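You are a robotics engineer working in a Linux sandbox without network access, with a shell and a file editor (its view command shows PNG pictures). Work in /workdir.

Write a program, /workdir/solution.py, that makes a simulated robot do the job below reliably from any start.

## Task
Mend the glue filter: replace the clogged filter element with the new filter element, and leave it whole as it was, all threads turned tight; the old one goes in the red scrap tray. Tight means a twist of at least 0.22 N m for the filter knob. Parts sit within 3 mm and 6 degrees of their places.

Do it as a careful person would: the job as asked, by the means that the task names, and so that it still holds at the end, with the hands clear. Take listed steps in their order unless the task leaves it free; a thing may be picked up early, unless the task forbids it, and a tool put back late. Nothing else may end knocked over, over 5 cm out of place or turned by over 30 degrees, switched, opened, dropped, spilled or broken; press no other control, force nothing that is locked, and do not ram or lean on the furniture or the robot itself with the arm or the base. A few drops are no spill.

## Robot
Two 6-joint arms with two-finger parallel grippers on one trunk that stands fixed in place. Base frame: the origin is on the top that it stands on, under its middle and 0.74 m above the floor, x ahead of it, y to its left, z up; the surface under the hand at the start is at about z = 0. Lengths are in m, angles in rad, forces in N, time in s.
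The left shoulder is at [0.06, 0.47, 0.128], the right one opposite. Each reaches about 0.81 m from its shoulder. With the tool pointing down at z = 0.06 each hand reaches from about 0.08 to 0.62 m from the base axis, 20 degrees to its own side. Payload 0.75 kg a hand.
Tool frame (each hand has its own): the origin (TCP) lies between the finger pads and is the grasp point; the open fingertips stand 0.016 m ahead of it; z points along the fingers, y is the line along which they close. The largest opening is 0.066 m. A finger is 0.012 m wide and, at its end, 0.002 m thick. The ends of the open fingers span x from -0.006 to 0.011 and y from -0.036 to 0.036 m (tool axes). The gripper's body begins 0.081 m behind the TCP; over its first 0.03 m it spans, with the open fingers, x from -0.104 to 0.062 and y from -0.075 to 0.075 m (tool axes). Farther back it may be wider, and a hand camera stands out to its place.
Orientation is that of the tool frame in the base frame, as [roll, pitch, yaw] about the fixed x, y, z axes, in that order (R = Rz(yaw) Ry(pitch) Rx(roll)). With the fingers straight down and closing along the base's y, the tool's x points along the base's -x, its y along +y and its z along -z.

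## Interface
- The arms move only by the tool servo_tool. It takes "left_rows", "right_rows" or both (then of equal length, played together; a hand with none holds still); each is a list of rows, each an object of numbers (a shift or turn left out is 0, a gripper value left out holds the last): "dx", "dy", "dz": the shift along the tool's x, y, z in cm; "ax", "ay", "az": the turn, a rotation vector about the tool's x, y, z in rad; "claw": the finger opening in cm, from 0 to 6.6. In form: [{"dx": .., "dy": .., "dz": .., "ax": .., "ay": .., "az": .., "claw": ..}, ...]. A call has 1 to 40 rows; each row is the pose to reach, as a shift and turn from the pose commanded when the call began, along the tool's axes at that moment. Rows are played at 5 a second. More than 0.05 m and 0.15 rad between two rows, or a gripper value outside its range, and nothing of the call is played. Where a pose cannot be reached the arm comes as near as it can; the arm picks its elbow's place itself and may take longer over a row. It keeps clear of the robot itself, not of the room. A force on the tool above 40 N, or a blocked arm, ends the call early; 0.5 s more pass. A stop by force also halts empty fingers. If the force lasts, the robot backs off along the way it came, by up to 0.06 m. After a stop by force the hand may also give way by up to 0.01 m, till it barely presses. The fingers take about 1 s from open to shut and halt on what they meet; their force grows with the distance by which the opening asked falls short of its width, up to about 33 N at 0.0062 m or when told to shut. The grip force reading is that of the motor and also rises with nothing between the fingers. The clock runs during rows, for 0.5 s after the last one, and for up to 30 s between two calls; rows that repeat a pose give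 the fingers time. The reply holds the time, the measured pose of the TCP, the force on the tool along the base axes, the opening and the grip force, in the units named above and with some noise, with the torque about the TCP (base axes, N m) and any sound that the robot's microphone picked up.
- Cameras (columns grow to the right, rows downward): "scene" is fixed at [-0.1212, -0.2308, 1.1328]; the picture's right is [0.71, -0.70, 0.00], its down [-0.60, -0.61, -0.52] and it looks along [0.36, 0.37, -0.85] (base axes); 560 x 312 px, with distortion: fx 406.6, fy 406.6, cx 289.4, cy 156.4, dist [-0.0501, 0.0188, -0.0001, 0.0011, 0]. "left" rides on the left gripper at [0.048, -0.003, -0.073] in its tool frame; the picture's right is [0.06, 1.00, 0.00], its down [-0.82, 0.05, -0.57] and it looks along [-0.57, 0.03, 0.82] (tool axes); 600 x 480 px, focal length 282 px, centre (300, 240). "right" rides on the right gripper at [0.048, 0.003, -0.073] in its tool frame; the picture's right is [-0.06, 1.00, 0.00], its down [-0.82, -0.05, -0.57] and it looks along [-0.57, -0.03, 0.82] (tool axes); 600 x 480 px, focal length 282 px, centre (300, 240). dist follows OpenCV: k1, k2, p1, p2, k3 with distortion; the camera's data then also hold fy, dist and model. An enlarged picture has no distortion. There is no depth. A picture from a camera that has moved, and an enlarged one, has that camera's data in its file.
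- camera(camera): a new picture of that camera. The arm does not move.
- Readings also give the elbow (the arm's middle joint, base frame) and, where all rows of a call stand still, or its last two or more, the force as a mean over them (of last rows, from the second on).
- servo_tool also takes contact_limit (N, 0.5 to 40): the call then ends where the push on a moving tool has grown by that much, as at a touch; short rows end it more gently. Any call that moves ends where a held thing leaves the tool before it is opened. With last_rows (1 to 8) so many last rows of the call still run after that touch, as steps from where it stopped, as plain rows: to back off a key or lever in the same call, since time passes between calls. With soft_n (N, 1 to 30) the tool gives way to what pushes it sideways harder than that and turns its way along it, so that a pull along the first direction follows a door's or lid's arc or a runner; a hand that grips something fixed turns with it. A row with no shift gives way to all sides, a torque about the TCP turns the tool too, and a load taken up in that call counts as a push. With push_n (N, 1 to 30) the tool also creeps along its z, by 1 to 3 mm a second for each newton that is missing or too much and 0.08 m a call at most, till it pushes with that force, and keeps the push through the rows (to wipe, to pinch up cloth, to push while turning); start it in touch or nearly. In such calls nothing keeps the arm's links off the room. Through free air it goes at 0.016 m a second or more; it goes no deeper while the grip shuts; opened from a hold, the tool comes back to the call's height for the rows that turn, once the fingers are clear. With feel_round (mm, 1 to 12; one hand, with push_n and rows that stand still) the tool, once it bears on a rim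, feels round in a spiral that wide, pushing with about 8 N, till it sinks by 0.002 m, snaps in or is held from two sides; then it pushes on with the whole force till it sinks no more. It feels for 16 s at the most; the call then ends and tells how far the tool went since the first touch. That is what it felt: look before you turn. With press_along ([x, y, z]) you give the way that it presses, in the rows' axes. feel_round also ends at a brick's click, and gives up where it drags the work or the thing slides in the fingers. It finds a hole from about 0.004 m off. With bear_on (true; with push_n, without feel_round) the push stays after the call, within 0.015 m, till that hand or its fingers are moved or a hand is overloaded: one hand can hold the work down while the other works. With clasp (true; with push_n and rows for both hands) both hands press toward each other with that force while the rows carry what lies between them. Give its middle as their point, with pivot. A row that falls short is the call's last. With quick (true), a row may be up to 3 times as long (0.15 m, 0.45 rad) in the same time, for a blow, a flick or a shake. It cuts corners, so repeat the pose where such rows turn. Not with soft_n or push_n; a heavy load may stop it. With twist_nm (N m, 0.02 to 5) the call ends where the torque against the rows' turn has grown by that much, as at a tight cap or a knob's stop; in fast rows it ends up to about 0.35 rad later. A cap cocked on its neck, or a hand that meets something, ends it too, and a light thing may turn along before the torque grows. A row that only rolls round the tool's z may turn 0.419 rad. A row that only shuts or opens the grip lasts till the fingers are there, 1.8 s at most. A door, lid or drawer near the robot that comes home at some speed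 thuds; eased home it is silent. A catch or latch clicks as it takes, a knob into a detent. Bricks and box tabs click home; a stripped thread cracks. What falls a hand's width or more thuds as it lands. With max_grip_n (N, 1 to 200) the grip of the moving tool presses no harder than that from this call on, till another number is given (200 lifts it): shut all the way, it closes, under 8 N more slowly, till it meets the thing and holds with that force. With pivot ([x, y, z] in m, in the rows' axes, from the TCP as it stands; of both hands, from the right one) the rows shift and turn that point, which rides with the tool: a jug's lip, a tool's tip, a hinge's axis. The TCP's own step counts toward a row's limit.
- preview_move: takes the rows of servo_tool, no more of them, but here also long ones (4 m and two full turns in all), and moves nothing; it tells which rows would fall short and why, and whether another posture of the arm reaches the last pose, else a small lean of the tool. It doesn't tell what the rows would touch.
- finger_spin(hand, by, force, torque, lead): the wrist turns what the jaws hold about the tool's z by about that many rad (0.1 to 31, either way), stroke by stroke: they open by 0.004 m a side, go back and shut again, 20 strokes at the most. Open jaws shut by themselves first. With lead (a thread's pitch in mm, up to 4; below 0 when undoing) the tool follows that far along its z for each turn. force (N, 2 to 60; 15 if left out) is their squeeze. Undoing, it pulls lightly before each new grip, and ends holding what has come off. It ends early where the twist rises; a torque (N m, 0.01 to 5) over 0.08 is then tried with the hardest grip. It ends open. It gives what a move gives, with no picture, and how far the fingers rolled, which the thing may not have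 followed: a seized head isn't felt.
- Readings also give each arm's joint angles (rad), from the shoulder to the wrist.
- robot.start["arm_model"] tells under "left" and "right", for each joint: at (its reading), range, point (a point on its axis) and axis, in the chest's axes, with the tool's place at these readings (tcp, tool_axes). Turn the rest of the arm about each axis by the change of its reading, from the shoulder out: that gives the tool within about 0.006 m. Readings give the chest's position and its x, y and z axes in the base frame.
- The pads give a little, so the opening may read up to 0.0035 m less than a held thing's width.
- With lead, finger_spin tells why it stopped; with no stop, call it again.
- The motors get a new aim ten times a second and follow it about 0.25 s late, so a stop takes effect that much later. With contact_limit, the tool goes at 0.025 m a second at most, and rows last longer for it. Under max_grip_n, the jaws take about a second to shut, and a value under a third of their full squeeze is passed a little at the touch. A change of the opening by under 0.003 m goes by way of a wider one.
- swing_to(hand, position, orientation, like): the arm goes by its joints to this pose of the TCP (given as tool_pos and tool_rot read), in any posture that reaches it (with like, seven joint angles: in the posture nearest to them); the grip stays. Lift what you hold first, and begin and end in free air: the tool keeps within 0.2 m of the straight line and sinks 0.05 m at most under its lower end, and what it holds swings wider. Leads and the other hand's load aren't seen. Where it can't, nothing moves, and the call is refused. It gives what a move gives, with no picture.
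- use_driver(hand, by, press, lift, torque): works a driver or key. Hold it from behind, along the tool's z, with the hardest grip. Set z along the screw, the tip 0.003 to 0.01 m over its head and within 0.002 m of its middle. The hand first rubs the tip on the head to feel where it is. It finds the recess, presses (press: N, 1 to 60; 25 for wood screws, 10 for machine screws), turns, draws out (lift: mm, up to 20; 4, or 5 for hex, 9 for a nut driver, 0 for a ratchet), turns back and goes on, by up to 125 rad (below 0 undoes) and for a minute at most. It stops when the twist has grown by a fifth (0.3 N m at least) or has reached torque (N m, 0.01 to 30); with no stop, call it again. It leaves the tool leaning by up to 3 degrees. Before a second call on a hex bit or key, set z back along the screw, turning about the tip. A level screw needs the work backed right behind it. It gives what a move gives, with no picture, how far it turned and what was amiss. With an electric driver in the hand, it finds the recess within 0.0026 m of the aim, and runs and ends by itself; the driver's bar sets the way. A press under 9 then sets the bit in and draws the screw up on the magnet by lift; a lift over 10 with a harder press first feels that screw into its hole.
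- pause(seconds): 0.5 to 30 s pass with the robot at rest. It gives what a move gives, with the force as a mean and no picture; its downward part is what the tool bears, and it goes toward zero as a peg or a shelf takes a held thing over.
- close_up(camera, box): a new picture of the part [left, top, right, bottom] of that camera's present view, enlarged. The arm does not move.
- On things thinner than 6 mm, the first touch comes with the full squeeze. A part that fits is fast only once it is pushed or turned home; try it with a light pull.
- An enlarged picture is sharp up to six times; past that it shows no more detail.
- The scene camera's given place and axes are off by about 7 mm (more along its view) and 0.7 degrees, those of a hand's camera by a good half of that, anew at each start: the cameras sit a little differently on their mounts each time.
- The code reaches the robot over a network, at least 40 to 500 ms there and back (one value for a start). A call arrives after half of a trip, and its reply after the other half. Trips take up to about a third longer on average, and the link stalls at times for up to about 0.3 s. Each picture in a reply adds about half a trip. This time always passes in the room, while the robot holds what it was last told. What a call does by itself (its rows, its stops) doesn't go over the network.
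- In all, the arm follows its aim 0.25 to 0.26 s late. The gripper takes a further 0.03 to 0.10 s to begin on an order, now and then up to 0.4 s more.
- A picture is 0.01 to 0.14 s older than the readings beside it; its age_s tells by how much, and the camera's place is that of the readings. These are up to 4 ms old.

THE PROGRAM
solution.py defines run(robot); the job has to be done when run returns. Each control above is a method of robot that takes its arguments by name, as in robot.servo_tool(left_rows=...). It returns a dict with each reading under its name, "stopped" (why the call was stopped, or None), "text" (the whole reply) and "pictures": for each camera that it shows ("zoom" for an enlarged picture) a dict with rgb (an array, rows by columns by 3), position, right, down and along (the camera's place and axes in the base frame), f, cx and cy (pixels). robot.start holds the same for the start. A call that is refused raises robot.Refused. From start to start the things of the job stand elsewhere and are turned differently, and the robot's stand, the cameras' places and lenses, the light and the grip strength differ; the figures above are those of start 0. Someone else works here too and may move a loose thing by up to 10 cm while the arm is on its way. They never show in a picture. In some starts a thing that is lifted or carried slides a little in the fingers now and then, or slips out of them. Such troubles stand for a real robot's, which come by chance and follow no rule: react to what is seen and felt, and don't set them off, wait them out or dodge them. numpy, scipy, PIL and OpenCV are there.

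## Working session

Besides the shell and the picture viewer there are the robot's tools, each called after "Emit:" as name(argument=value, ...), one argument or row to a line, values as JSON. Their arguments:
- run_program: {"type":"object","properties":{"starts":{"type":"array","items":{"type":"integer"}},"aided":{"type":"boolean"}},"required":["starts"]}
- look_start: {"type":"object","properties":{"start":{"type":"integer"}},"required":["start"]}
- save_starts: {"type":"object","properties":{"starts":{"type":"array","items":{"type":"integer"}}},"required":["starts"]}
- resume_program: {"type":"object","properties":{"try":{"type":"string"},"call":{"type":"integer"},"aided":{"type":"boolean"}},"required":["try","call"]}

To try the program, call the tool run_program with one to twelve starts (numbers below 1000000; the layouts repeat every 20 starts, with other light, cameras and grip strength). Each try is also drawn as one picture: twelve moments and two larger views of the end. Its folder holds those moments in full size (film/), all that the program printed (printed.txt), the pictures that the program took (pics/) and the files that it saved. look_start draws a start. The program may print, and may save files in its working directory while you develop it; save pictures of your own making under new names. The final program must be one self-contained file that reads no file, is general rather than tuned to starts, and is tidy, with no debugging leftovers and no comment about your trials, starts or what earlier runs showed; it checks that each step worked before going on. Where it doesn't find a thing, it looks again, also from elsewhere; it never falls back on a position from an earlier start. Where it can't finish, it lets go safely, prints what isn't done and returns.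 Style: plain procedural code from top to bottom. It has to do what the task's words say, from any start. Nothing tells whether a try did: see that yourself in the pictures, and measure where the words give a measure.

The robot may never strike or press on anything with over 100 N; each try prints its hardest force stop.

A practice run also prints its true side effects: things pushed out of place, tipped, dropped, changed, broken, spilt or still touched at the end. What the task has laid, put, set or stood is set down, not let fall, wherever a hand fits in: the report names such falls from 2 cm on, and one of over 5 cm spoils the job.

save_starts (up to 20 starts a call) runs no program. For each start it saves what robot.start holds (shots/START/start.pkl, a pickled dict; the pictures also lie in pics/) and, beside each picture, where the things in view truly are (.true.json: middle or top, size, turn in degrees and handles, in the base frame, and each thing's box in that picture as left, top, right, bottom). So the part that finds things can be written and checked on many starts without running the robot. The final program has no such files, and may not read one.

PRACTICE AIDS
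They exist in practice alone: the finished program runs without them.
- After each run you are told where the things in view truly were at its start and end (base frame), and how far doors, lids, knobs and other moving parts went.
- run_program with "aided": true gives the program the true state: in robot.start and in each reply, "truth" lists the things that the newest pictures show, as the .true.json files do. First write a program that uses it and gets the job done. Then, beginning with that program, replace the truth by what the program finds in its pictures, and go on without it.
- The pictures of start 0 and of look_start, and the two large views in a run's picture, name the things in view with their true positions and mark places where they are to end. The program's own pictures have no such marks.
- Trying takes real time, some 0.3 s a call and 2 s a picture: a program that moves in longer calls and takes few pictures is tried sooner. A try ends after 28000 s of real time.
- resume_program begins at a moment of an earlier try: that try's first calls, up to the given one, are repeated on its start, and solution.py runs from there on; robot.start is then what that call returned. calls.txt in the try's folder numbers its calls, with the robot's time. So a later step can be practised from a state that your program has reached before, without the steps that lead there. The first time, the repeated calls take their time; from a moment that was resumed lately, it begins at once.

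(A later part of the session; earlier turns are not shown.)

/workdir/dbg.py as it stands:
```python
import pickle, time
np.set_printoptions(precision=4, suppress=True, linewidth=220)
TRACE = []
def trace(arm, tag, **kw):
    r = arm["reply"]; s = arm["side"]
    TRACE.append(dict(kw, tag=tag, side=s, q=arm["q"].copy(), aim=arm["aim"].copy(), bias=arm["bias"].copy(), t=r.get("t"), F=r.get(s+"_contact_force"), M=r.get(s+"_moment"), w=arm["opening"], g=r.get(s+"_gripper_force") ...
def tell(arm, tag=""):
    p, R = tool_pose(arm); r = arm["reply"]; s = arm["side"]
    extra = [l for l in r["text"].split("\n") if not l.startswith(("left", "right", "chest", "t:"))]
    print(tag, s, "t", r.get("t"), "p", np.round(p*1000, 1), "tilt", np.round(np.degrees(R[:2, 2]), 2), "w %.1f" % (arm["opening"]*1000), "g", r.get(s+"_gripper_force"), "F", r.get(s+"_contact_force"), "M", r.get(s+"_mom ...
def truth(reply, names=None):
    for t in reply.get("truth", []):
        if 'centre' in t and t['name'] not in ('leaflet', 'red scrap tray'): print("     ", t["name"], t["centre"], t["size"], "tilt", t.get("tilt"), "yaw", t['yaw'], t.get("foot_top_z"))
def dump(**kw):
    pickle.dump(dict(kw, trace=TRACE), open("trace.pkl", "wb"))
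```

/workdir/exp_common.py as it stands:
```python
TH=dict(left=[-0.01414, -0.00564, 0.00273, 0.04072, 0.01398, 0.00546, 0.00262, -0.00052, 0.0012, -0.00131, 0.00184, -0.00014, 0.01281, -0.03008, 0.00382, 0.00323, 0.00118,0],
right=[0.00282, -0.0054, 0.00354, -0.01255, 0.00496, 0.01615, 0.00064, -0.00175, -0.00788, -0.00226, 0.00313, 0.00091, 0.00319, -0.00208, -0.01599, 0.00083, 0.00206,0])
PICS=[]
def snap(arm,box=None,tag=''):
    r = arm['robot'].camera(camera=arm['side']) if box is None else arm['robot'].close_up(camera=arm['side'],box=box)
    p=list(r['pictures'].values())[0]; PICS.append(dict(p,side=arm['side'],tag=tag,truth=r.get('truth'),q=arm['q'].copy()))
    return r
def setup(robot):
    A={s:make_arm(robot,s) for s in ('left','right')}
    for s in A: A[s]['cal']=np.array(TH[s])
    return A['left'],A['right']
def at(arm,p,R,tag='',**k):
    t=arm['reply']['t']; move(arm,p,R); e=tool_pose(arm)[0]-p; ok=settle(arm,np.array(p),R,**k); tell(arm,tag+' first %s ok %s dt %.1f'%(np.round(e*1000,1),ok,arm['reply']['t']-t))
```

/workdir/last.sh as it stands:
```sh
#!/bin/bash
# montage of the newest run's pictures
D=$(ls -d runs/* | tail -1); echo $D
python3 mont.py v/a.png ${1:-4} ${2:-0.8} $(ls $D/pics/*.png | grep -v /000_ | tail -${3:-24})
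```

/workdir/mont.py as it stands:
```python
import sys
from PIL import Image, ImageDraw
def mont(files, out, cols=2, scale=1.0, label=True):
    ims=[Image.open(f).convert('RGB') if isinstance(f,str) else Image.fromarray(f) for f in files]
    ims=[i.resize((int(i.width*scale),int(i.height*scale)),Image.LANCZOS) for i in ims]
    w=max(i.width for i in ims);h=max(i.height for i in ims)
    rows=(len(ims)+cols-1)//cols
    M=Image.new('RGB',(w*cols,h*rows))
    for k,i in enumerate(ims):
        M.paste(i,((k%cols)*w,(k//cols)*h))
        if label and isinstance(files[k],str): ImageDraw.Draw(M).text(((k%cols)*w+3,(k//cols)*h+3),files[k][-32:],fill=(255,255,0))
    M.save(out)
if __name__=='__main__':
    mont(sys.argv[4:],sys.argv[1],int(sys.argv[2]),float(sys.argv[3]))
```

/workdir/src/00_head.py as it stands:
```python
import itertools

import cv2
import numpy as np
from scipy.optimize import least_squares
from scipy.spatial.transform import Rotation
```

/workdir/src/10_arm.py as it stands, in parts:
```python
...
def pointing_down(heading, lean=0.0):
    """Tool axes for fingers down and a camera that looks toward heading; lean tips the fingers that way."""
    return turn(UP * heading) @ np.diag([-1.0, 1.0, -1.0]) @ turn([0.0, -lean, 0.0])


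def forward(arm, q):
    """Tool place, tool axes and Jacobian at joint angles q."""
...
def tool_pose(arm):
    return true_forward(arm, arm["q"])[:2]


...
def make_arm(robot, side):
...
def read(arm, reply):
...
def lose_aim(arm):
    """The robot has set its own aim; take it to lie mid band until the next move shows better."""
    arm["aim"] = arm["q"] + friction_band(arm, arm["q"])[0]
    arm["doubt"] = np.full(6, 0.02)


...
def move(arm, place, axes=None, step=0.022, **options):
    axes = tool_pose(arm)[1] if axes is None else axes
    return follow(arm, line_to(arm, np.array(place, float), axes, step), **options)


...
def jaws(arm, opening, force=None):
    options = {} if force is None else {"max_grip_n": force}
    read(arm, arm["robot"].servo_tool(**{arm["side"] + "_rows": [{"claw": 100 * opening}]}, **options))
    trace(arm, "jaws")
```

View /workdir/v/a.png

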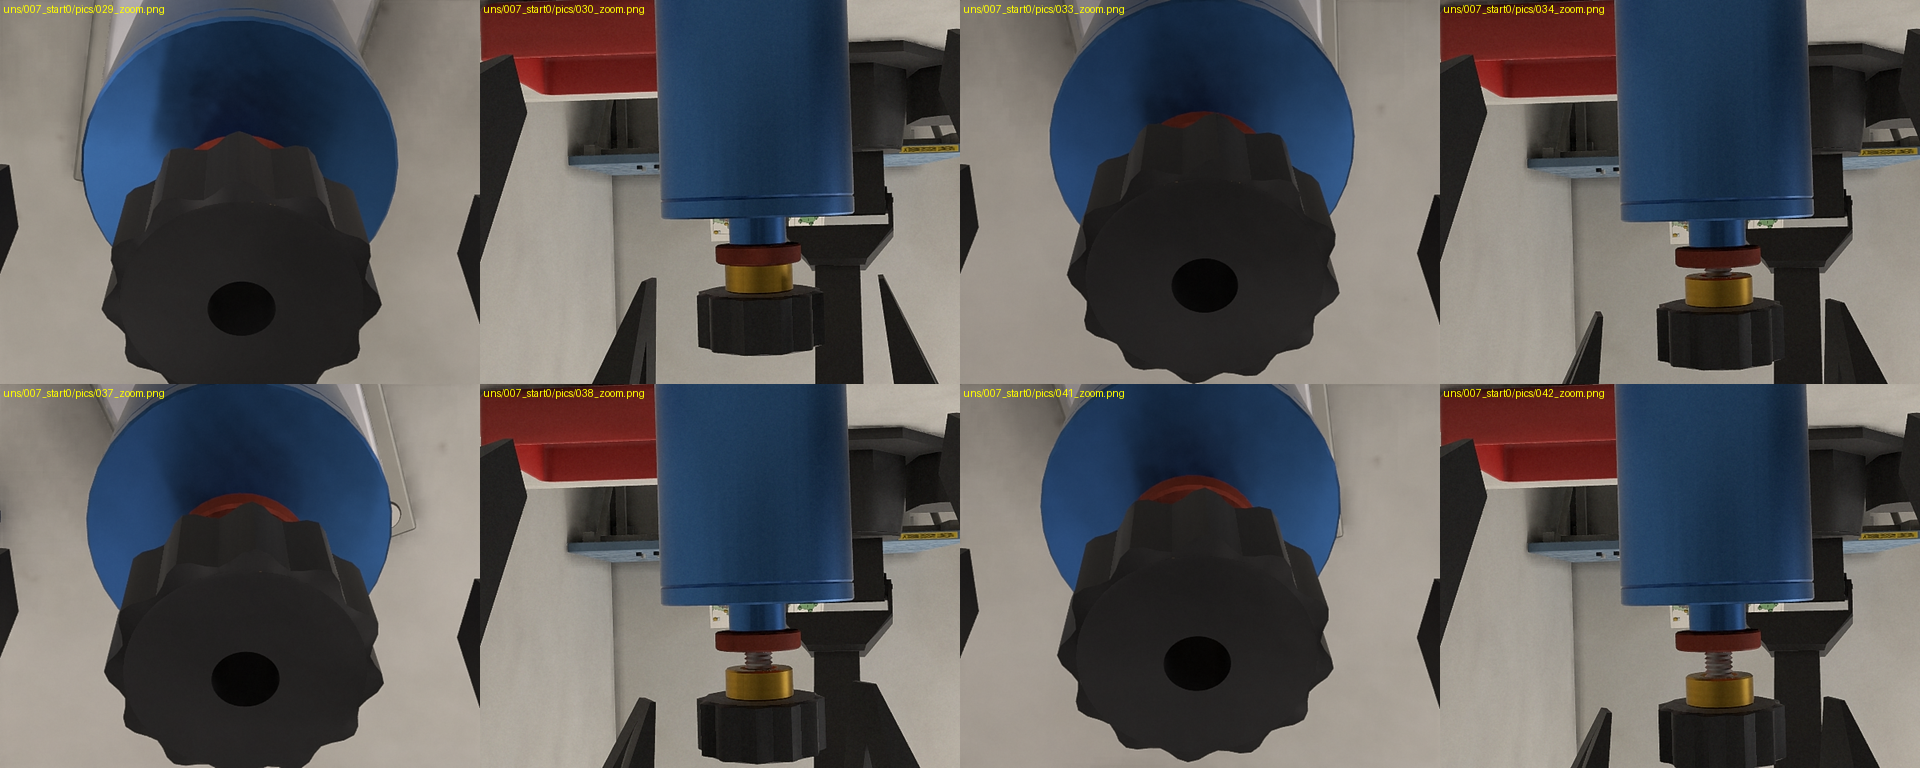

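```bash
cd /workdir; tail -5 runs/007_start0/calls.txt; cat >> exp_common.py <<'EOF'
def resume(robot):
    class F: start=pickle.load(open('/workdir/shots/0/start.pkl','rb'))
    L,Rr=setup(F)
    for a in (L,Rr): a['robot']=robot
    r=robot.pause(seconds=0.5)
    for a in (L,Rr): read(a,r); lose_aim(a)
    return L,Rr
EOF
cat src/00_head.py src/10_arm.py dbg.py exp_common.py > solution.py; cat >> solution.py <<'EOF'
def run(robot):
    print(robot.start.keys())
    L,Rr=resume(robot)
    D=pointing_down(-1.38); X,Y=0.148,0.02
    at(L,[X,Y,0.172],D)
    for i in range(3):
        t=time.time()
        r=robot.finger_spin(hand='left',by=-31,force=25,lead=-1.25); read(L,r); lose_aim(L); tell(L,'spin real %.0f'%(time.time()-t)); 
        snap(L,[200,120,400,280]); truth(snap(Rr,[200,160,400,320]))
        if L['opening']<0.037: break
    move(L,tool_pose(L)[0]+[0,0,0.02]); tell(L)
    snap(L,[200,120,400,280]); truth(snap(Rr,[240,200,360,296]))
    dump(pics=PICS)
EOF
```

```text
30 181.0 s close_up
31 181.2 s close_up
32 252.2 s finger_spin
33 252.4 s close_up
34 252.6 s close_up
```

Emit:
resume_program(
  try="007_start0",
  call=34,
  aided=true,
)

```text
start 0: the program ran to its end; ended at 441 s after 24 calls; force stops 0; side effects: ft knob is still touched; picture: runs/008_start0/film.png
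truly, at the start (base frame, m): new filter element middle [0.262, 0.026, 0.03], turned -3.0 degrees; filter housing middle [0.148, 0.02, 0.087], turned -90.0 degrees; filter knob middle [0.148, 0.02, 0.155], turned -90.0 degrees; red scrap tray top [0.248, 0.3, 0.004], turned -90.0 degrees; red scrap tray middle [0.248, 0.3, 0.018], turned -90.0 degrees
truly, at the end (base frame, m): new filter element middle [0.262, 0.026, 0.03], turned -3.0 degrees; filter housing middle [0.148, 0.02, 0.087], turned -90.0 degrees; fibre washer middle [0.148, 0.02, 0.141], turned -90.0 degrees; filter knob middle [0.148, 0.022, 0.189], turned -125.0 degrees; leaflet middle [0.435, -0.025, 0.133], turned -90.0 degrees; red scrap tray middle [0.248, 0.3, 0.018], turned -90.0 degrees
sition', 'chest axes', '3.00 times; it has an f, cx and cy of its own', 'truth', 'pictures', 'arm_model'])
 first [ 0.4 -0.4 -3.6] ok False dt 17.4 left t 271.3 p [148.5  20.5 172.5] tilt [ 0.05 -0.27] w 66.0 g 0.0 F [0.5, -4.6, -0.2] M [0.17, 0.0, 0.0] None []
spin real 31 left t 339.8 p [148.2  19.5 158.9] tilt [-0.85 -1.8 ] w 65.5 g 0.0 F [0.9, -0.4, 0.3] M [0.13, -0.01, 0.02] None ['fingers rolled: -6.318', 'strokes: 4']
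      new filter element [0.262, 0.026, 0.03] [0.034, 0.034, 0.06] tilt 0 yaw -3.0 [0.0, 0.06]
      filter housing [0.148, 0.02, 0.087] [0.054, 0.054, 0.104] tilt 0 yaw -90.0 [0.035, 0.139]
      fibre washer [0.148, 0.02, 0.141] [0.024, 0.024, 0.005] tilt 0 yaw -90.0 [0.139, 0.144]
      filter knob [0.148, 0.02, 0.162] [0.036, 0.036, 0.023] tilt 0 yaw 62.0 [0.151, 0.174]
spin real 40 left t 420.1 p [148.6  21.2 163.7] tilt [-1.09 -1.5 ] w 66.0 g 0.0 F [0.5, -1.8, 1.2] M [0.15, -0.02, -0.02] None ['fingers rolled: -12.566', 'strokes: 5']
      new filter element [0.262, 0.026, 0.03] [0.034, 0.034, 0.06] tilt 0 yaw -3.0 [0.0, 0.06]
      filter housing [0.148, 0.02, 0.087] [0.054, 0.054, 0.104] tilt 0 yaw -90.0 [0.035, 0.139]
      fibre washer [0.148, 0.02, 0.141] [0.024, 0.024, 0.005] tilt 0 yaw -90.0 [0.139, 0.144]
      filter knob [0.148, 0.02, 0.162] [0.036, 0.036, 0.023] tilt 0 yaw 55.0 [0.151, 0.174]
spin real 11 left t 439.0 p [147.8  20.7 169.9] tilt [-1.07 -1.39] w 32.4 g 23.0 F [-0.3, 3.9, -2.5] M [-0.13, -0.03, -0.03] it has come off its thread and is still held ['fingers rolled: -3.142', 'strokes: 2', 'stopped: it has come off its thread and is still held']
      new filter element [0.262, 0.026, 0.03] [0.034, 0.034, 0.06] tilt 0 yaw -3.0 [0.0, 0.06]
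      filter housing [0.148, 0.02, 0.087] [0.054, 0.054, 0.104] tilt 0 yaw -90.0 [0.035, 0.139]
      fibre washer [0.148, 0.02, 0.141] [0.024, 0.024, 0.005] tilt 0 yaw -90.0 [0.139, 0.144]
      filter knob [0.148, 0.022, 0.169] [0.036, 0.036, 0.023] tilt 4 yaw -124.0 [0.156, 0.181]
 left t 440.3 p [147.5  20.  188.8] tilt [-1.19 -1.35] w 32.2 g 32.6 F [0.4, 0.2, -2.3] M [-0.12, -0.03, -0.02] None []
      new filter element [0.262, 0.026, 0.03] [0.034, 0.034, 0.06] tilt 0 yaw -3.0 [0.0, 0.06]
      filter housing [0.148, 0.02, 0.087] [0.054, 0.054, 0.104] tilt 0 yaw -90.0 [0.035, 0.139]
      fibre washer [0.148, 0.02, 0.141] [0.024, 0.024, 0.005] tilt 0 yaw -90.0 [0.139, 0.144]
      filter knob [0.148, 0.022, 0.188] [0.036, 0.036, 0.023] tilt 4 yaw -125.0 [0.176, 0.201]
```

```bash
cd /workdir; ./last.sh; tail -5 $(ls -d runs/* | tail -1)/calls.txt
```

```text
runs/008_start0
54 439.2 s close_up
55 439.4 s close_up
56 440.3 s servo_tool
57 440.5 s close_up
58 440.7 s close_up
```

View /workdir/v/a.png

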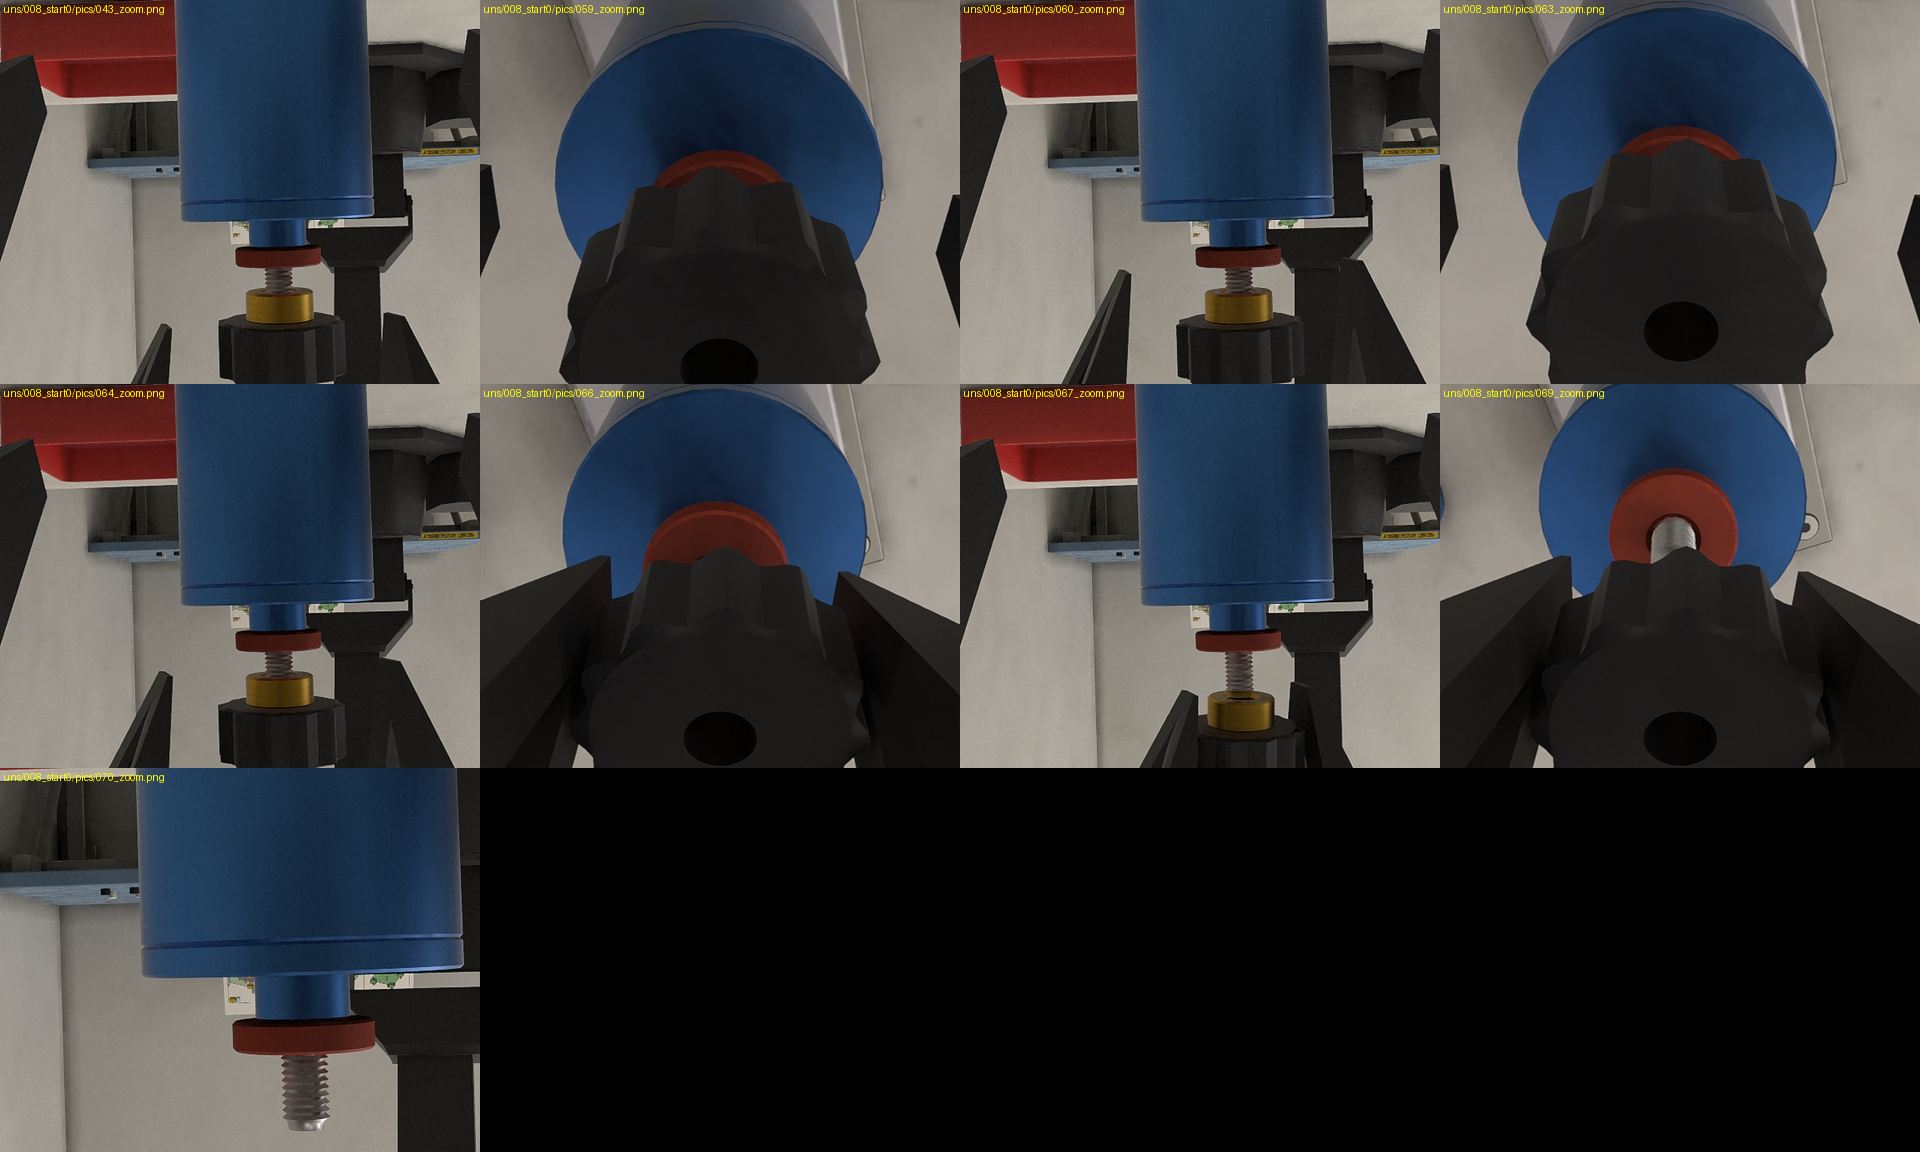

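```bash
cd /workdir; cat >> exp_common.py <<'EOF'
def put(L,x,y,z,D,hi=0.21,op=0.05):
    p=tool_pose(L)[0]
    move(L,[p[0],p[1],max(hi,p[2])],D); move(L,[x,y,max(hi,p[2])],D); move(L,[x,y,z+0.015],D); tell(L,'above'); move(L,[x,y,z-0.004],D,step=0.004); tell(L,'down')
    jaws(L,op); move(L,[x,y,z+0.05],D); truth(snap(L)); move(L,[x,y,hi],D)
EOF
cat src/00_head.py src/10_arm.py dbg.py exp_common.py > solution.py; cat >> solution.py <<'EOF'
def run(robot):
    L,Rr=resume(robot)
    D=pointing_down(-1.38); X,Y=0.148,0.02
    put(L,0.10,0.20,0.016,D)
    move(L,[X,Y,0.19],D); snap(L,[200,80,400,240])
    at(L,[X,Y,0.153],D,tries=4); jaws(L,0,12); tell(L,'grip'); snap(L,[200,120,400,280]); truth(snap(Rr,[240,200,360,296]))
    move(L,[X,Y,0.185],D,step=0.005); tell(L); snap(L,[200,120,400,280]); truth(snap(Rr,[240,200,360,296]))
    put(L,0.17,0.17,0.016,D)
    jaws(L,0.066)
    move(L,[X,Y,0.19],D); snap(L,[200,80,400,240])
    at(L,[X,Y,0.120],D,tries=4); jaws(L,0,200); tell(L,'grip'); snap(L); truth(snap(Rr))
    move(L,[X,Y,0.18],D,step=0.006); tell(L); snap(L); truth(snap(Rr))
    move(L,[X,Y,0.26],D,step=0.006); tell(L); snap(L); truth(snap(Rr)); snap(Rr,[200,100,400,260])
    move(L,[0.24,0.15,0.26],D);
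    put(L,0.24,0.15,0.085,D,op=0.066)
    move(L,[X,Y,0.2],D); snap(L,[200,60,400,220]); snap(Rr,[200,60,400,220])
    dump(pics=PICS)
EOF
```

```text
(no output)
```

Emit:
resume_program(
  try="008_start0",
  call=58,
  aided=true,
)

```text
start 0: the program ran to its end; ended at 520 s after 60 calls; force stops 0; side effects: none; picture: runs/009_start0/film.png
truly, at the start (base frame, m): new filter element middle [0.262, 0.026, 0.03], turned -3.0 degrees; filter housing middle [0.148, 0.02, 0.087], turned -90.0 degrees; filter knob middle [0.148, 0.02, 0.155], turned -90.0 degrees; red scrap tray top [0.248, 0.3, 0.004], turned -90.0 degrees; red scrap tray middle [0.248, 0.3, 0.018], turned -90.0 degrees
truly, at the end (base frame, m): new filter element middle [0.262, 0.026, 0.03], turned -3.0 degrees; element gasket middle [0.148, 0.02, 0.107], turned -90.0 degrees; end disc middle [0.148, 0.02, 0.118], turned -90.0 degrees; filter housing middle [0.24, 0.146, 0.052], turned -91.0 degrees; fibre washer middle [0.17, 0.167, 0.003], turned -94.0 degrees; filter knob middle [0.09, 0.195, 0.012], turned 87.0 degrees; clogged filter element middle [0.148, 0.02, 0.073], turned -90.0 degrees; leaflet middle [0.435, -0.025, 0.133], turned -90.0 degrees; red scrap tray middle [0.248, 0.3, 0.018], turned -90.0 degrees
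6] tilt 0 yaw -3.0 [0.0, 0.06]
      filter housing [0.147, 0.02, 0.087] [0.054, 0.054, 0.104] tilt 0 yaw -90.0 [0.035, 0.139]
      filter knob [0.09, 0.195, 0.012] [0.036, 0.036, 0.023] tilt 0 yaw 87.0 [0.0, 0.023]
 left t 499.9 p [148.3  20.6 175.2] tilt [-0.03  0.12] w 52.4 g 32.3 F [0.1, -0.6, -5.3] M [-0.18, -0.08, -0.03] None []
      new filter element [0.262, 0.026, 0.03] [0.034, 0.034, 0.06] tilt 0 yaw -3.0 [0.0, 0.06]
      filter housing [0.148, 0.02, 0.141] [0.054, 0.054, 0.104] tilt 1 yaw -90.0 [0.089, 0.194]
      fibre washer [0.17, 0.167, 0.003] [0.024, 0.024, 0.005] tilt 0 yaw -94.0 [0.0, 0.005]
      filter knob [0.09, 0.195, 0.012] [0.036, 0.036, 0.023] tilt 0 yaw 87.0 [0.0, 0.023]
      clogged filter element [0.148, 0.02, 0.073] [0.034, 0.034, 0.06] tilt 0 yaw -90.0 [0.043, 0.103]
 left t 504.0 p [146.9  20.  257.7] tilt [-0.12  0.37] w 52.4 g 32.5 F [-0.9, 7.6, -6.0] M [-0.19, -0.01, 0.01] None []
      new filter element [0.262, 0.026, 0.03] [0.034, 0.034, 0.06] tilt 0 yaw -3.0 [0.0, 0.06]
      element gasket [0.148, 0.02, 0.107] [0.034, 0.034, 0.008] tilt 0 yaw -90.0 [0.103, 0.111]
      end disc [0.148, 0.02, 0.118] [0.036, 0.036, 0.014] tilt 0 yaw -90.0 [0.111, 0.125]
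      filter housing [0.147, 0.02, 0.224] [0.054, 0.054, 0.104] tilt 1 yaw -90.0 [0.172, 0.276]
      fibre washer [0.17, 0.167, 0.003] [0.024, 0.024, 0.005] tilt 0 yaw -94.0 [0.0, 0.005]
      filter knob [0.09, 0.195, 0.012] [0.036, 0.036, 0.023] tilt 0 yaw 87.0 [0.0, 0.023]
      clogged filter element [0.148, 0.02, 0.073] [0.034, 0.034, 0.06] tilt 0 yaw -90.0 [0.043, 0.103]
above left t 511.0 p [238.6 148.7 102.3] tilt [-0.46 -0.08] w 52.4 g 33.1 F [0.6, -0.3, 0.3] M [0.19, 0.05, -0.07] None []
down left t 512.9 p [239.9 146.8  89.3] tilt [ 0.38 -1.22] w 52.7 g 32.9 F [-2.6, 0.3, 19.5] M [0.26, 0.17, 0.0] None []
      new filter element [0.262, 0.026, 0.03] [0.034, 0.034, 0.06] tilt 0 yaw -3.0 [0.0, 0.06]
      element gasket [0.148, 0.02, 0.107] [0.034, 0.034, 0.008] tilt 0 yaw -90.0 [0.103, 0.111]
      end disc [0.148, 0.02, 0.118] [0.036, 0.036, 0.014] tilt 0 yaw -90.0 [0.111, 0.125]
      filter housing [0.24, 0.146, 0.052] [0.054, 0.054, 0.104] tilt 0 yaw -91.0 [0.0, 0.104]
      fibre washer [0.17, 0.167, 0.003] [0.024, 0.024, 0.005] tilt 0 yaw -94.0 [0.0, 0.005]
      filter knob [0.09, 0.195, 0.012] [0.036, 0.036, 0.023] tilt 0 yaw 87.0 [0.0, 0.023]
      clogged filter element [0.148, 0.02, 0.073] [0.034, 0.034, 0.06] tilt 0 yaw -90.0 [0.043, 0.103]
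```

```bash
cd /workdir; ./last.sh 4 0.8 20; tail -2 $(ls -d runs/* | tail -1)/calls.txt; cat $(ls -d runs/* | tail -1)/printed.txt | grep -v "new filter"
```

```text
runs/009_start0
117 519.4 s close_up
118 519.6 s close_up
above left t 453.6 p [101.9 199.4  32. ] tilt [ 0.14 -0.27] w 32.2 g 32.1 F [0.3, -1.3, 1.5] M [0.16, -0.01, 0.02] None []
down left t 455.5 p [ 99.3 199.   15.7] tilt [-0.04 -0.26] w 32.2 g 32.4 F [-1.4, 5.2, 27.0] M [0.63, -0.35, 0.09] None []
      filter housing [0.148, 0.02, 0.087] [0.054, 0.054, 0.104] tilt 0 yaw -90.0 [0.035, 0.139]
      fibre washer [0.148, 0.02, 0.141] [0.024, 0.024, 0.005] tilt 0 yaw -90.0 [0.139, 0.144]
      filter knob [0.09, 0.195, 0.012] [0.036, 0.036, 0.023] tilt 0 yaw 87.0 [0.0, 0.023]
 first [ 1.1 -1.2 -1.5] ok False dt 5.7 left t 468.3 p [147.4  19.9 154.6] tilt [0.32 0.18] w 50.1 g 0.1 F [0.7, -4.2, -0.6] M [-0.04, 0.02, 0.02] None []
grip left t 471.1 p [147.5  19.8 156.6] tilt [0.27 0.16] w 22.8 g 9.9 F [1.7, -2.2, -0.7] M [-0.05, 0.01, -0.01] None []
      filter housing [0.148, 0.02, 0.087] [0.054, 0.054, 0.104] tilt 0 yaw -90.0 [0.035, 0.139]
      fibre washer [0.147, 0.02, 0.142] [0.024, 0.024, 0.005] tilt 0 yaw -93.0 [0.139, 0.144]
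      filter knob [0.09, 0.195, 0.012] [0.036, 0.036, 0.023] tilt 0 yaw 87.0 [0.0, 0.023]
 left t 473.5 p [149.8  20.8 184. ] tilt [-0.23 -0.04] w 22.8 g 9.9 F [-0.4, -0.6, -2.9] M [-0.15, -0.03, 0.02] None []
      filter housing [0.148, 0.02, 0.087] [0.054, 0.054, 0.104] tilt 0 yaw -90.0 [0.035, 0.139]
      fibre washer [0.15, 0.021, 0.17] [0.024, 0.024, 0.005] tilt 0 yaw -92.0 [0.167, 0.172]
      filter knob [0.09, 0.195, 0.012] [0.036, 0.036, 0.023] tilt 0 yaw 87.0 [0.0, 0.023]
above left t 479.5 p [172.  170.4  32.8] tilt [0.2  0.11] w 22.8 g 10.1 F [0.8, -0.5, 2.1] M [0.13, 0.06, 0.03] None []
down left t 481.4 p [170.  168.4  15.9] tilt [ 0.13 -0.65] w 23.0 g 10.0 F [0.9, 2.3, 12.9] M [0.27, -0.01, 0.01] None []
      filter housing [0.148, 0.02, 0.087] [0.054, 0.054, 0.104] tilt 0 yaw -90.0 [0.035, 0.139]
      fibre washer [0.17, 0.167, 0.003] [0.024, 0.024, 0.005] tilt 0 yaw -94.0 [0.0, 0.005]
      filter knob [0.09, 0.195, 0.012] [0.036, 0.036, 0.023] tilt 0 yaw 87.0 [0.0, 0.023]
 first [ 1.9 -4.4 12.8] ok False dt 5.9 left t 495.2 p [147.   21.  120.8] tilt [ 0.02 -0.45] w 65.8 g 0.0 F [0.0, -0.6, -1.4] M [-0.15, 0.02, 0.0] None []
grip left t 496.8 p [147.2  21.1 121.1] tilt [ 0.13 -0.43] w 52.4 g 32.9 F [0.3, -3.4, 0.8] M [0.02, 0.0, -0.02] None []
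      filter housing [0.147, 0.02, 0.087] [0.054, 0.054, 0.104] tilt 0 yaw -90.0 [0.035, 0.139]
      filter knob [0.09, 0.195, 0.012] [0.036, 0.036, 0.023] tilt 0 yaw 87.0 [0.0, 0.023]
 left t 499.9 p [148.3  20.6 175.2] tilt [-0.03  0.12] w 52.4 g 32.3 F [0.1, -0.6, -5.3] M [-0.18, -0.08, -0.03] None []
      filter housing [0.148, 0.02, 0.141] [0.054, 0.054, 0.104] tilt 1 yaw -90.0 [0.089, 0.194]
      fibre washer [0.17, 0.167, 0.003] [0.024, 0.024, 0.005] tilt 0 yaw -94.0 [0.0, 0.005]
      filter knob [0.09, 0.195, 0.012] [0.036, 0.036, 0.023] tilt 0 yaw 87.0 [0.0, 0.023]
      clogged filter element [0.148, 0.02, 0.073] [0.034, 0.034, 0.06] tilt 0 yaw -90.0 [0.043, 0.103]
 left t 504.0 p [146.9  20.  257.7] tilt [-0.12  0.37] w 52.4 g 32.5 F [-0.9, 7.6, -6.0] M [-0.19, -0.01, 0.01] None []
      element gasket [0.148, 0.02, 0.107] [0.034, 0.034, 0.008] tilt 0 yaw -90.0 [0.103, 0.111]
      end disc [0.148, 0.02, 0.118] [0.036, 0.036, 0.014] tilt 0 yaw -90.0 [0.111, 0.125]
      filter housing [0.147, 0.02, 0.224] [0.054, 0.054, 0.104] tilt 1 yaw -90.0 [0.172, 0.276]
      fibre washer [0.17, 0.167, 0.003] [0.024, 0.024, 0.005] tilt 0 yaw -94.0 [0.0, 0.005]
      filter knob [0.09, 0.195, 0.012] [0.036, 0.036, 0.023] tilt 0 yaw 87.0 [0.0, 0.023]
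      clogged filter element [0.148, 0.02, 0.073] [0.034, 0.034, 0.06] tilt 0 yaw -90.0 [0.043, 0.103]
above left t 511.0 p [238.6 148.7 102.3] tilt [-0.46 -0.08] w 52.4 g 33.1 F [0.6, -0.3, 0.3] M [0.19, 0.05, -0.07] None []
down left t 512.9 p [239.9 146.8  89.3] tilt [ 0.38 -1.22] w 52.7 g 32.9 F [-2.6, 0.3, 19.5] M [0.26, 0.17, 0.0] None []
      element gasket [0.148, 0.02, 0.107] [0.034, 0.034, 0.008] tilt 0 yaw -90.0 [0.103, 0.111]
      end disc [0.148, 0.02, 0.118] [0.036, 0.036, 0.014] tilt 0 yaw -90.0 [0.111, 0.125]
      filter housing [0.24, 0.146, 0.052] [0.054, 0.054, 0.104] tilt 0 yaw -91.0 [0.0, 0.104]
      fibre washer [0.17, 0.167, 0.003] [0.024, 0.024, 0.005] tilt 0 yaw -94.0 [0.0, 0.005]
      filter knob [0.09, 0.195, 0.012] [0.036, 0.036, 0.023] tilt 0 yaw 87.0 [0.0, 0.023]
      clogged filter element [0.148, 0.02, 0.073] [0.034, 0.034, 0.06] tilt 0 yaw -90.0 [0.043, 0.103]
```

View /workdir/v/a.png

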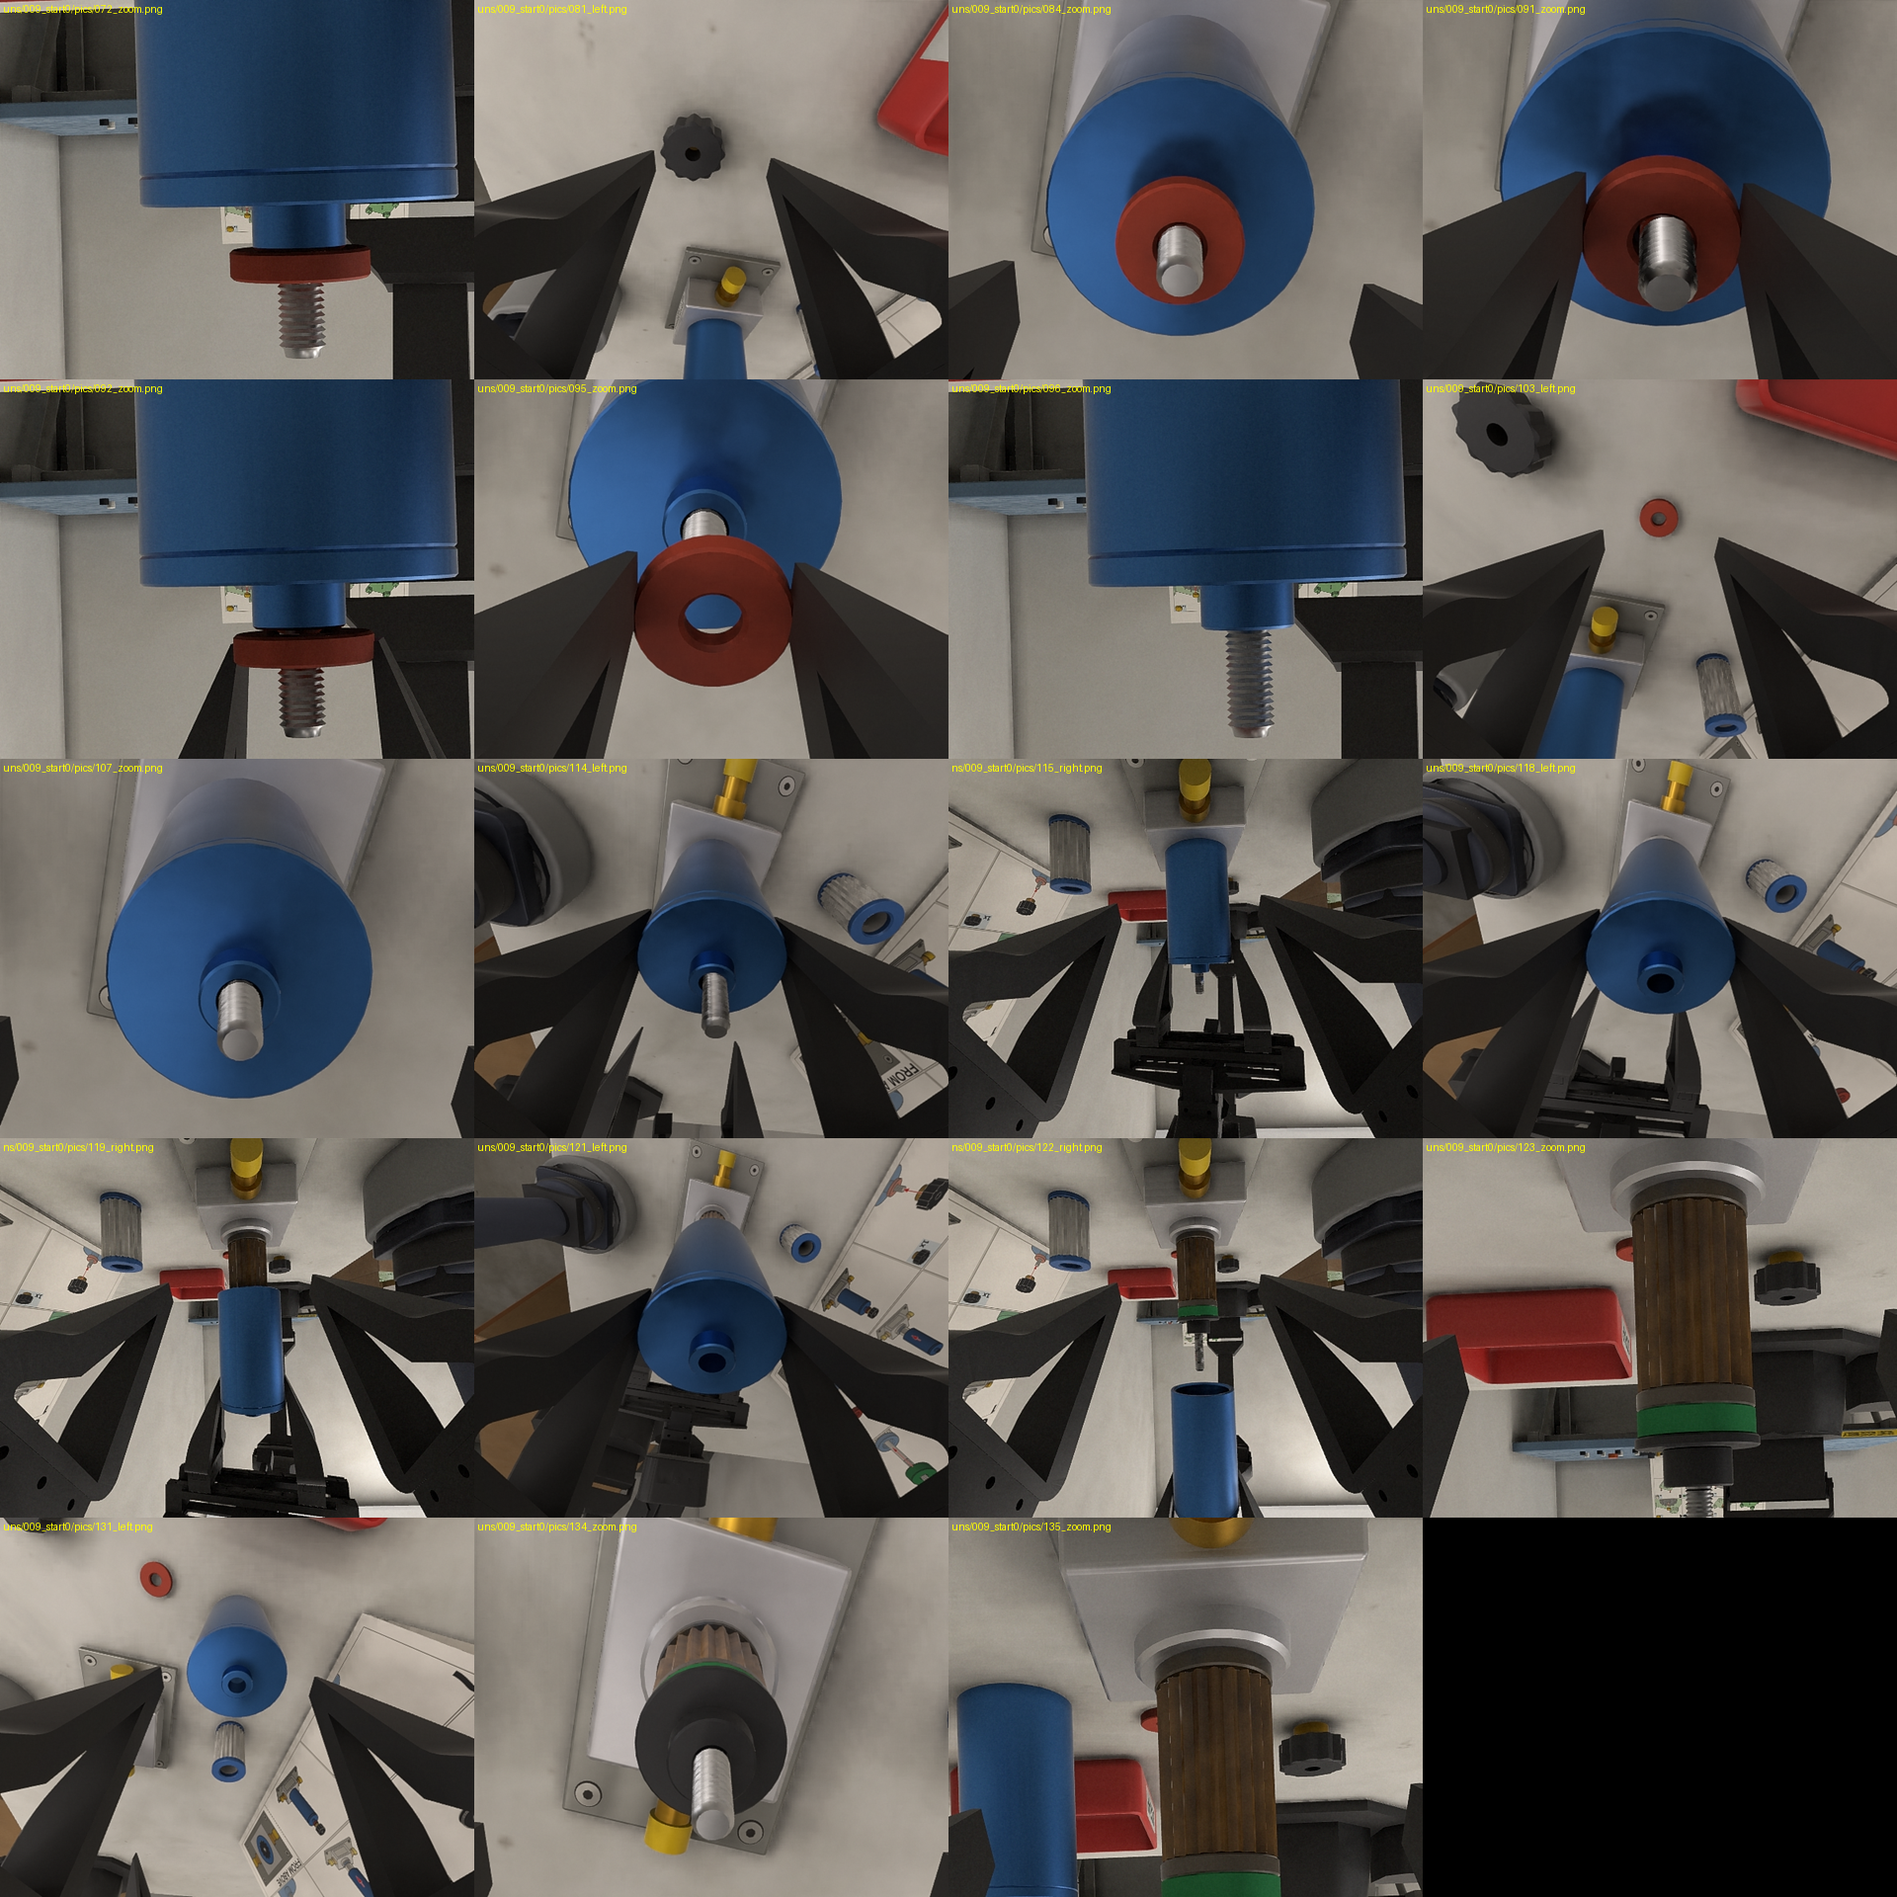

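```bash
cd /workdir; cat > an_tr.py <<'EOF'
import sys,pickle
exec(open('src/00_head.py').read()+open('src/10_arm.py').read())
np.set_printoptions(precision=4, suppress=True, linewidth=220)
class F: start=pickle.load(open('/workdir/shots/0/start.pkl','rb'))
A={s:make_arm(F,s) for s in ('left','right')}
T=pickle.load(open(sys.argv[1]+'/trace.pkl','rb'))['trace']
f=lambda x,n=0:' '.join('%5.*f'%(n,v) for v in x)
for d in T:
    if d['tag']!='follow': print(d['tag'],d['w'],f((d['aim']-d['q'])*1000)); continue
    lev=-forward(A[d['side']],d['q'])[2][2]
    print(d['side'][0],f(d['pose'][0]*1000),'lev',f(lev[1:3]*1000),''.join('-0+'[int(w)+1] for w in d['ways']),'lag',f((d['aim']-d['q'])*1000),'| miss',f((d['q']-d['goal'])*1000),'| b',f(d['bias']*1000),'F',f(d['F']))
EOF
python3 an_tr.py runs/009_start0
```

```text
l   147    22   219 lev   460   304 +---+- lag     2   -20   -12    -0     1   -10 | miss     2   -19    -3    -3     5     5 | b     0     0     0     0     0     0 F     1    -1    -1
l    98   201   216 lev   277   306 +-++++ lag    -1    -3     2     0     3    -2 | miss     3   -21    -3     7    -1     2 | b    -1     0     3     3    -5    -5 F     1    -5     1
l   102   199    32 lev   278   228 -++--- lag    -0    23     3    -1    -8    -2 | miss    -5    -3    -1    -2    -1    -9 | b    -3    20     4    -0    -5    -6 F     0    -1     2
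l    99   199    16 lev   279   215 ++++-+ lag     0    32     6     3   -19    -3 | miss     2   -10    -4     2    10     5 | b    -0    22     5     1    -4    -3 F    -1     5    27
jaws 0.0485   -21    35     6   -15   -16   -17
l   100   201    62 lev   276   247 ----+- lag    -0    -4   -14    -8     7    -1 | miss    -4     7     7     4    -9    -9 | b    -1    26     6     0    -9    -5 F    -0    -0    -3
l   100   200   208 lev   277   300 +---++ lag    -1    -2   -16    -1     4    -4 | miss     4     2     5    -4    -3     8 | b     0    24     3    -1    -5    -2 F     0    -0    -3
l   149    20   187 lev   463   300 -+-++- lag    -0    15   -10     2    -2    -6 | miss    -3     8    -3     1     4    -3 | b    -1    23     2    -0    -4    -4 F    -1     7    -2
l   149    19   151 lev   464   301 +++--+ lag     3    18    -2    -1    -2    -2 | miss    -0     2     2    -3    -9     4 | b     0    20     3    -1    -6    -3 F     0    -1     3
l   147    21   151 lev   461   298 +-00+0 lag     2   -23    -1     0    -3    -4 | miss     1     5    -0    -1     6     3 | b     0    20     2     1    -3    -4 F     1    -3    -2
l   148    19   155 lev   463   300 -0-00- lag    -4   -20   -10     3    -4    -6 | miss     2    -3    -3    -3     1    -3 | b     0    19     2     1    -5    -4 F     0     0    -2
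l   149    20   152 lev   463   298 0+00++ lag    -1    17   -10     1     2    -4 | miss    -4     3    -0     2    -0     6 | b    -1    19     4     1    -5    -3 F    -1     6    -1
l   147    20   155 lev   463   300 +-000- lag    -0   -17   -10     2     3    -8 | miss     2    -4     1    -1    -1    -2 | b    -1    18     4     1    -5    -5 F     1    -4    -1
jaws 0.0228     0   -17    -4     1    -4    -4
l   150    21   184 lev   462   302 ---+++ lag     1   -18   -18    -0     6     3 | miss    -6    -2     6     4    -4    -3 | b    -2    19     4     1    -5    -5 F    -0    -1    -3
l   151    21   209 lev   462   302 ++--+- lag     2    22   -19     1    10    -8 | miss     1    -2     5    -6    -7    -1 | b     0    20     1    -2    -3    -5 F    -1     6    -3
l   170   168   211 lev   325   302 --++-- lag    -2   -10     2     0    -3    -6 | miss    -1     2    -6     4    -2    -4 | b     0    20    -1     1    -0    -5 F     1    -5     2
l   172   170    33 lev   324   235 0++--+ lag     2    22     3     1   -11    -5 | miss    -3    -3    -4    -6     7     7 | b     1    19     1    -1     0    -3 F     1    -0     2
l   170   168    16 lev   325   226 ++++-- lag     3    32     1     2    -8    -8 | miss     1   -12    -1     2     1    -3 | b     1    20     2     1    -2    -6 F     1     2    13
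jaws 0.0476   -20    33     2   -27   -20   -13
l   170   171    64 lev   323   253 ----+- lag     0    -8   -11    -7     5    -2 | miss    -3     5     1     4    -1    -8 | b     0    24     3     0    -3    -5 F    -1     0    -3
l   170   170   209 lev   323   299 +---++ lag     2   -10   -12    -3     0     2 | miss     2     5    -1    -2     4     1 | b     1    22     2    -1    -2    -2 F    -1    -1    -2
jaws 0.0658     3    -9    -9    -3    -3     2
l   148    21   188 lev   462   301 ++-+++ lag     3    19   -16     4     2     3 | miss     1     2     4    -0     1    -1 | b     1    21     3    -0    -4    -3 F    -1     6    -2
l   150    16   133 lev   467   304 -+++-0 lag    -0    37    14     4    -6    -1 | miss    -2   -17   -16    -1    -3     4 | b     0    20     1    -0    -4    -2 F     1    -3    10
l   147    21   115 lev   461   292 +++00- lag     2    18    -4     2    -1    -4 | miss     1     7     7     2    -5    -4 | b     0    26     7    -0    -3    -2 F     0    -0     1
l   148    21   117 lev   462   295 --00-+ lag    -3   -21    -6     4    -7    -5 | miss     1     5     2    -2    -1     9 | b     0    23     4    -0    -3    -1 F     0    -4    -1
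l   149    19   120 lev   463   298 0-000- lag    -0   -18    -4     2    -3    -6 | miss    -3     0    -2     2    -4    -4 | b     0    22     4    -0    -3    -4 F     0    -5     0
l   147    21   121 lev   461   296 +000++ lag     1   -15    -6     2     1     1 | miss     2    -2     2    -0     3     1 | b     0    22     4    -0    -3    -3 F     0    -1    -1
jaws 0.0524     1   -15    -6     4     0     1
l   148    21   175 lev   462   301 ---++0 lag    -1   -18   -26     3    16    -1 | miss    -1     0    15     0   -14     1 | b     0    22     4    -0    -4    -3 F     0    -1    -5
l   147    20   258 lev   463   291 ++-0+- lag     1    19   -22     2     7    -7 | miss     2     3     4     1     0    -1 | b     0    21    -4    -0     1    -3 F    -1     8    -6
l   242   149   260 lev   372   300 --+--- lag     1   -16    -2    -5    -5     1 | miss    -3     6    -6     0     1    -9 | b     0    20    -5    -0     1    -3 F     3    -5     2
l   243   150   260 lev   372   300 00+--+ lag     6   -15    -7    -7    -4     6 | miss    -5    -2     1     3     0     0 | b     2    19    -3    -0     0     2 F     2    -3    -1
l   241   150   260 lev   372   300 +-+--+ lag     7   -15    -2    -2    -4     2 | miss    -1     2    -4    -2    -0     4 | b     2    19    -3    -0     0     1 F     3    -5     1
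l   239   149   102 lev   371   277 ++++-- lag     5    19     3    -4   -15     2 | miss     1    -0    -8     8    11    -7 | b     3    19    -3     1     0    -0 F     1    -0     0
l   240   147    89 lev   373   277 -++--+ lag    -2    35     6   -12   -12     1 | miss     2   -17    -8     5     3     7 | b     3    19     1    -3    -5     2 F    -3     0    20
jaws 0.066     2    18     2    -8    -7     3
l   239   151   132 lev   369   287 +---+- lag     5    -6   -21    -8    10    -2 | miss     1     0    11     1    -9    -3 | b     3    25     4    -3    -6     0 F     0    -1    -3
l   240   149   208 lev   371   300 0---++ lag     5   -11   -17    -7     7     5 | miss     0     5     2    -0    -3     1 | b     3    25     0    -3    -3     1 F     0    -1    -3
l   148    21   198 lev   462   300 ++-0++ lag     4    18   -16    -2     0     2 | miss     2     5    -0    -5     5     4 | b     3    23    -1    -3    -2     1 F    -1     5    -2
```

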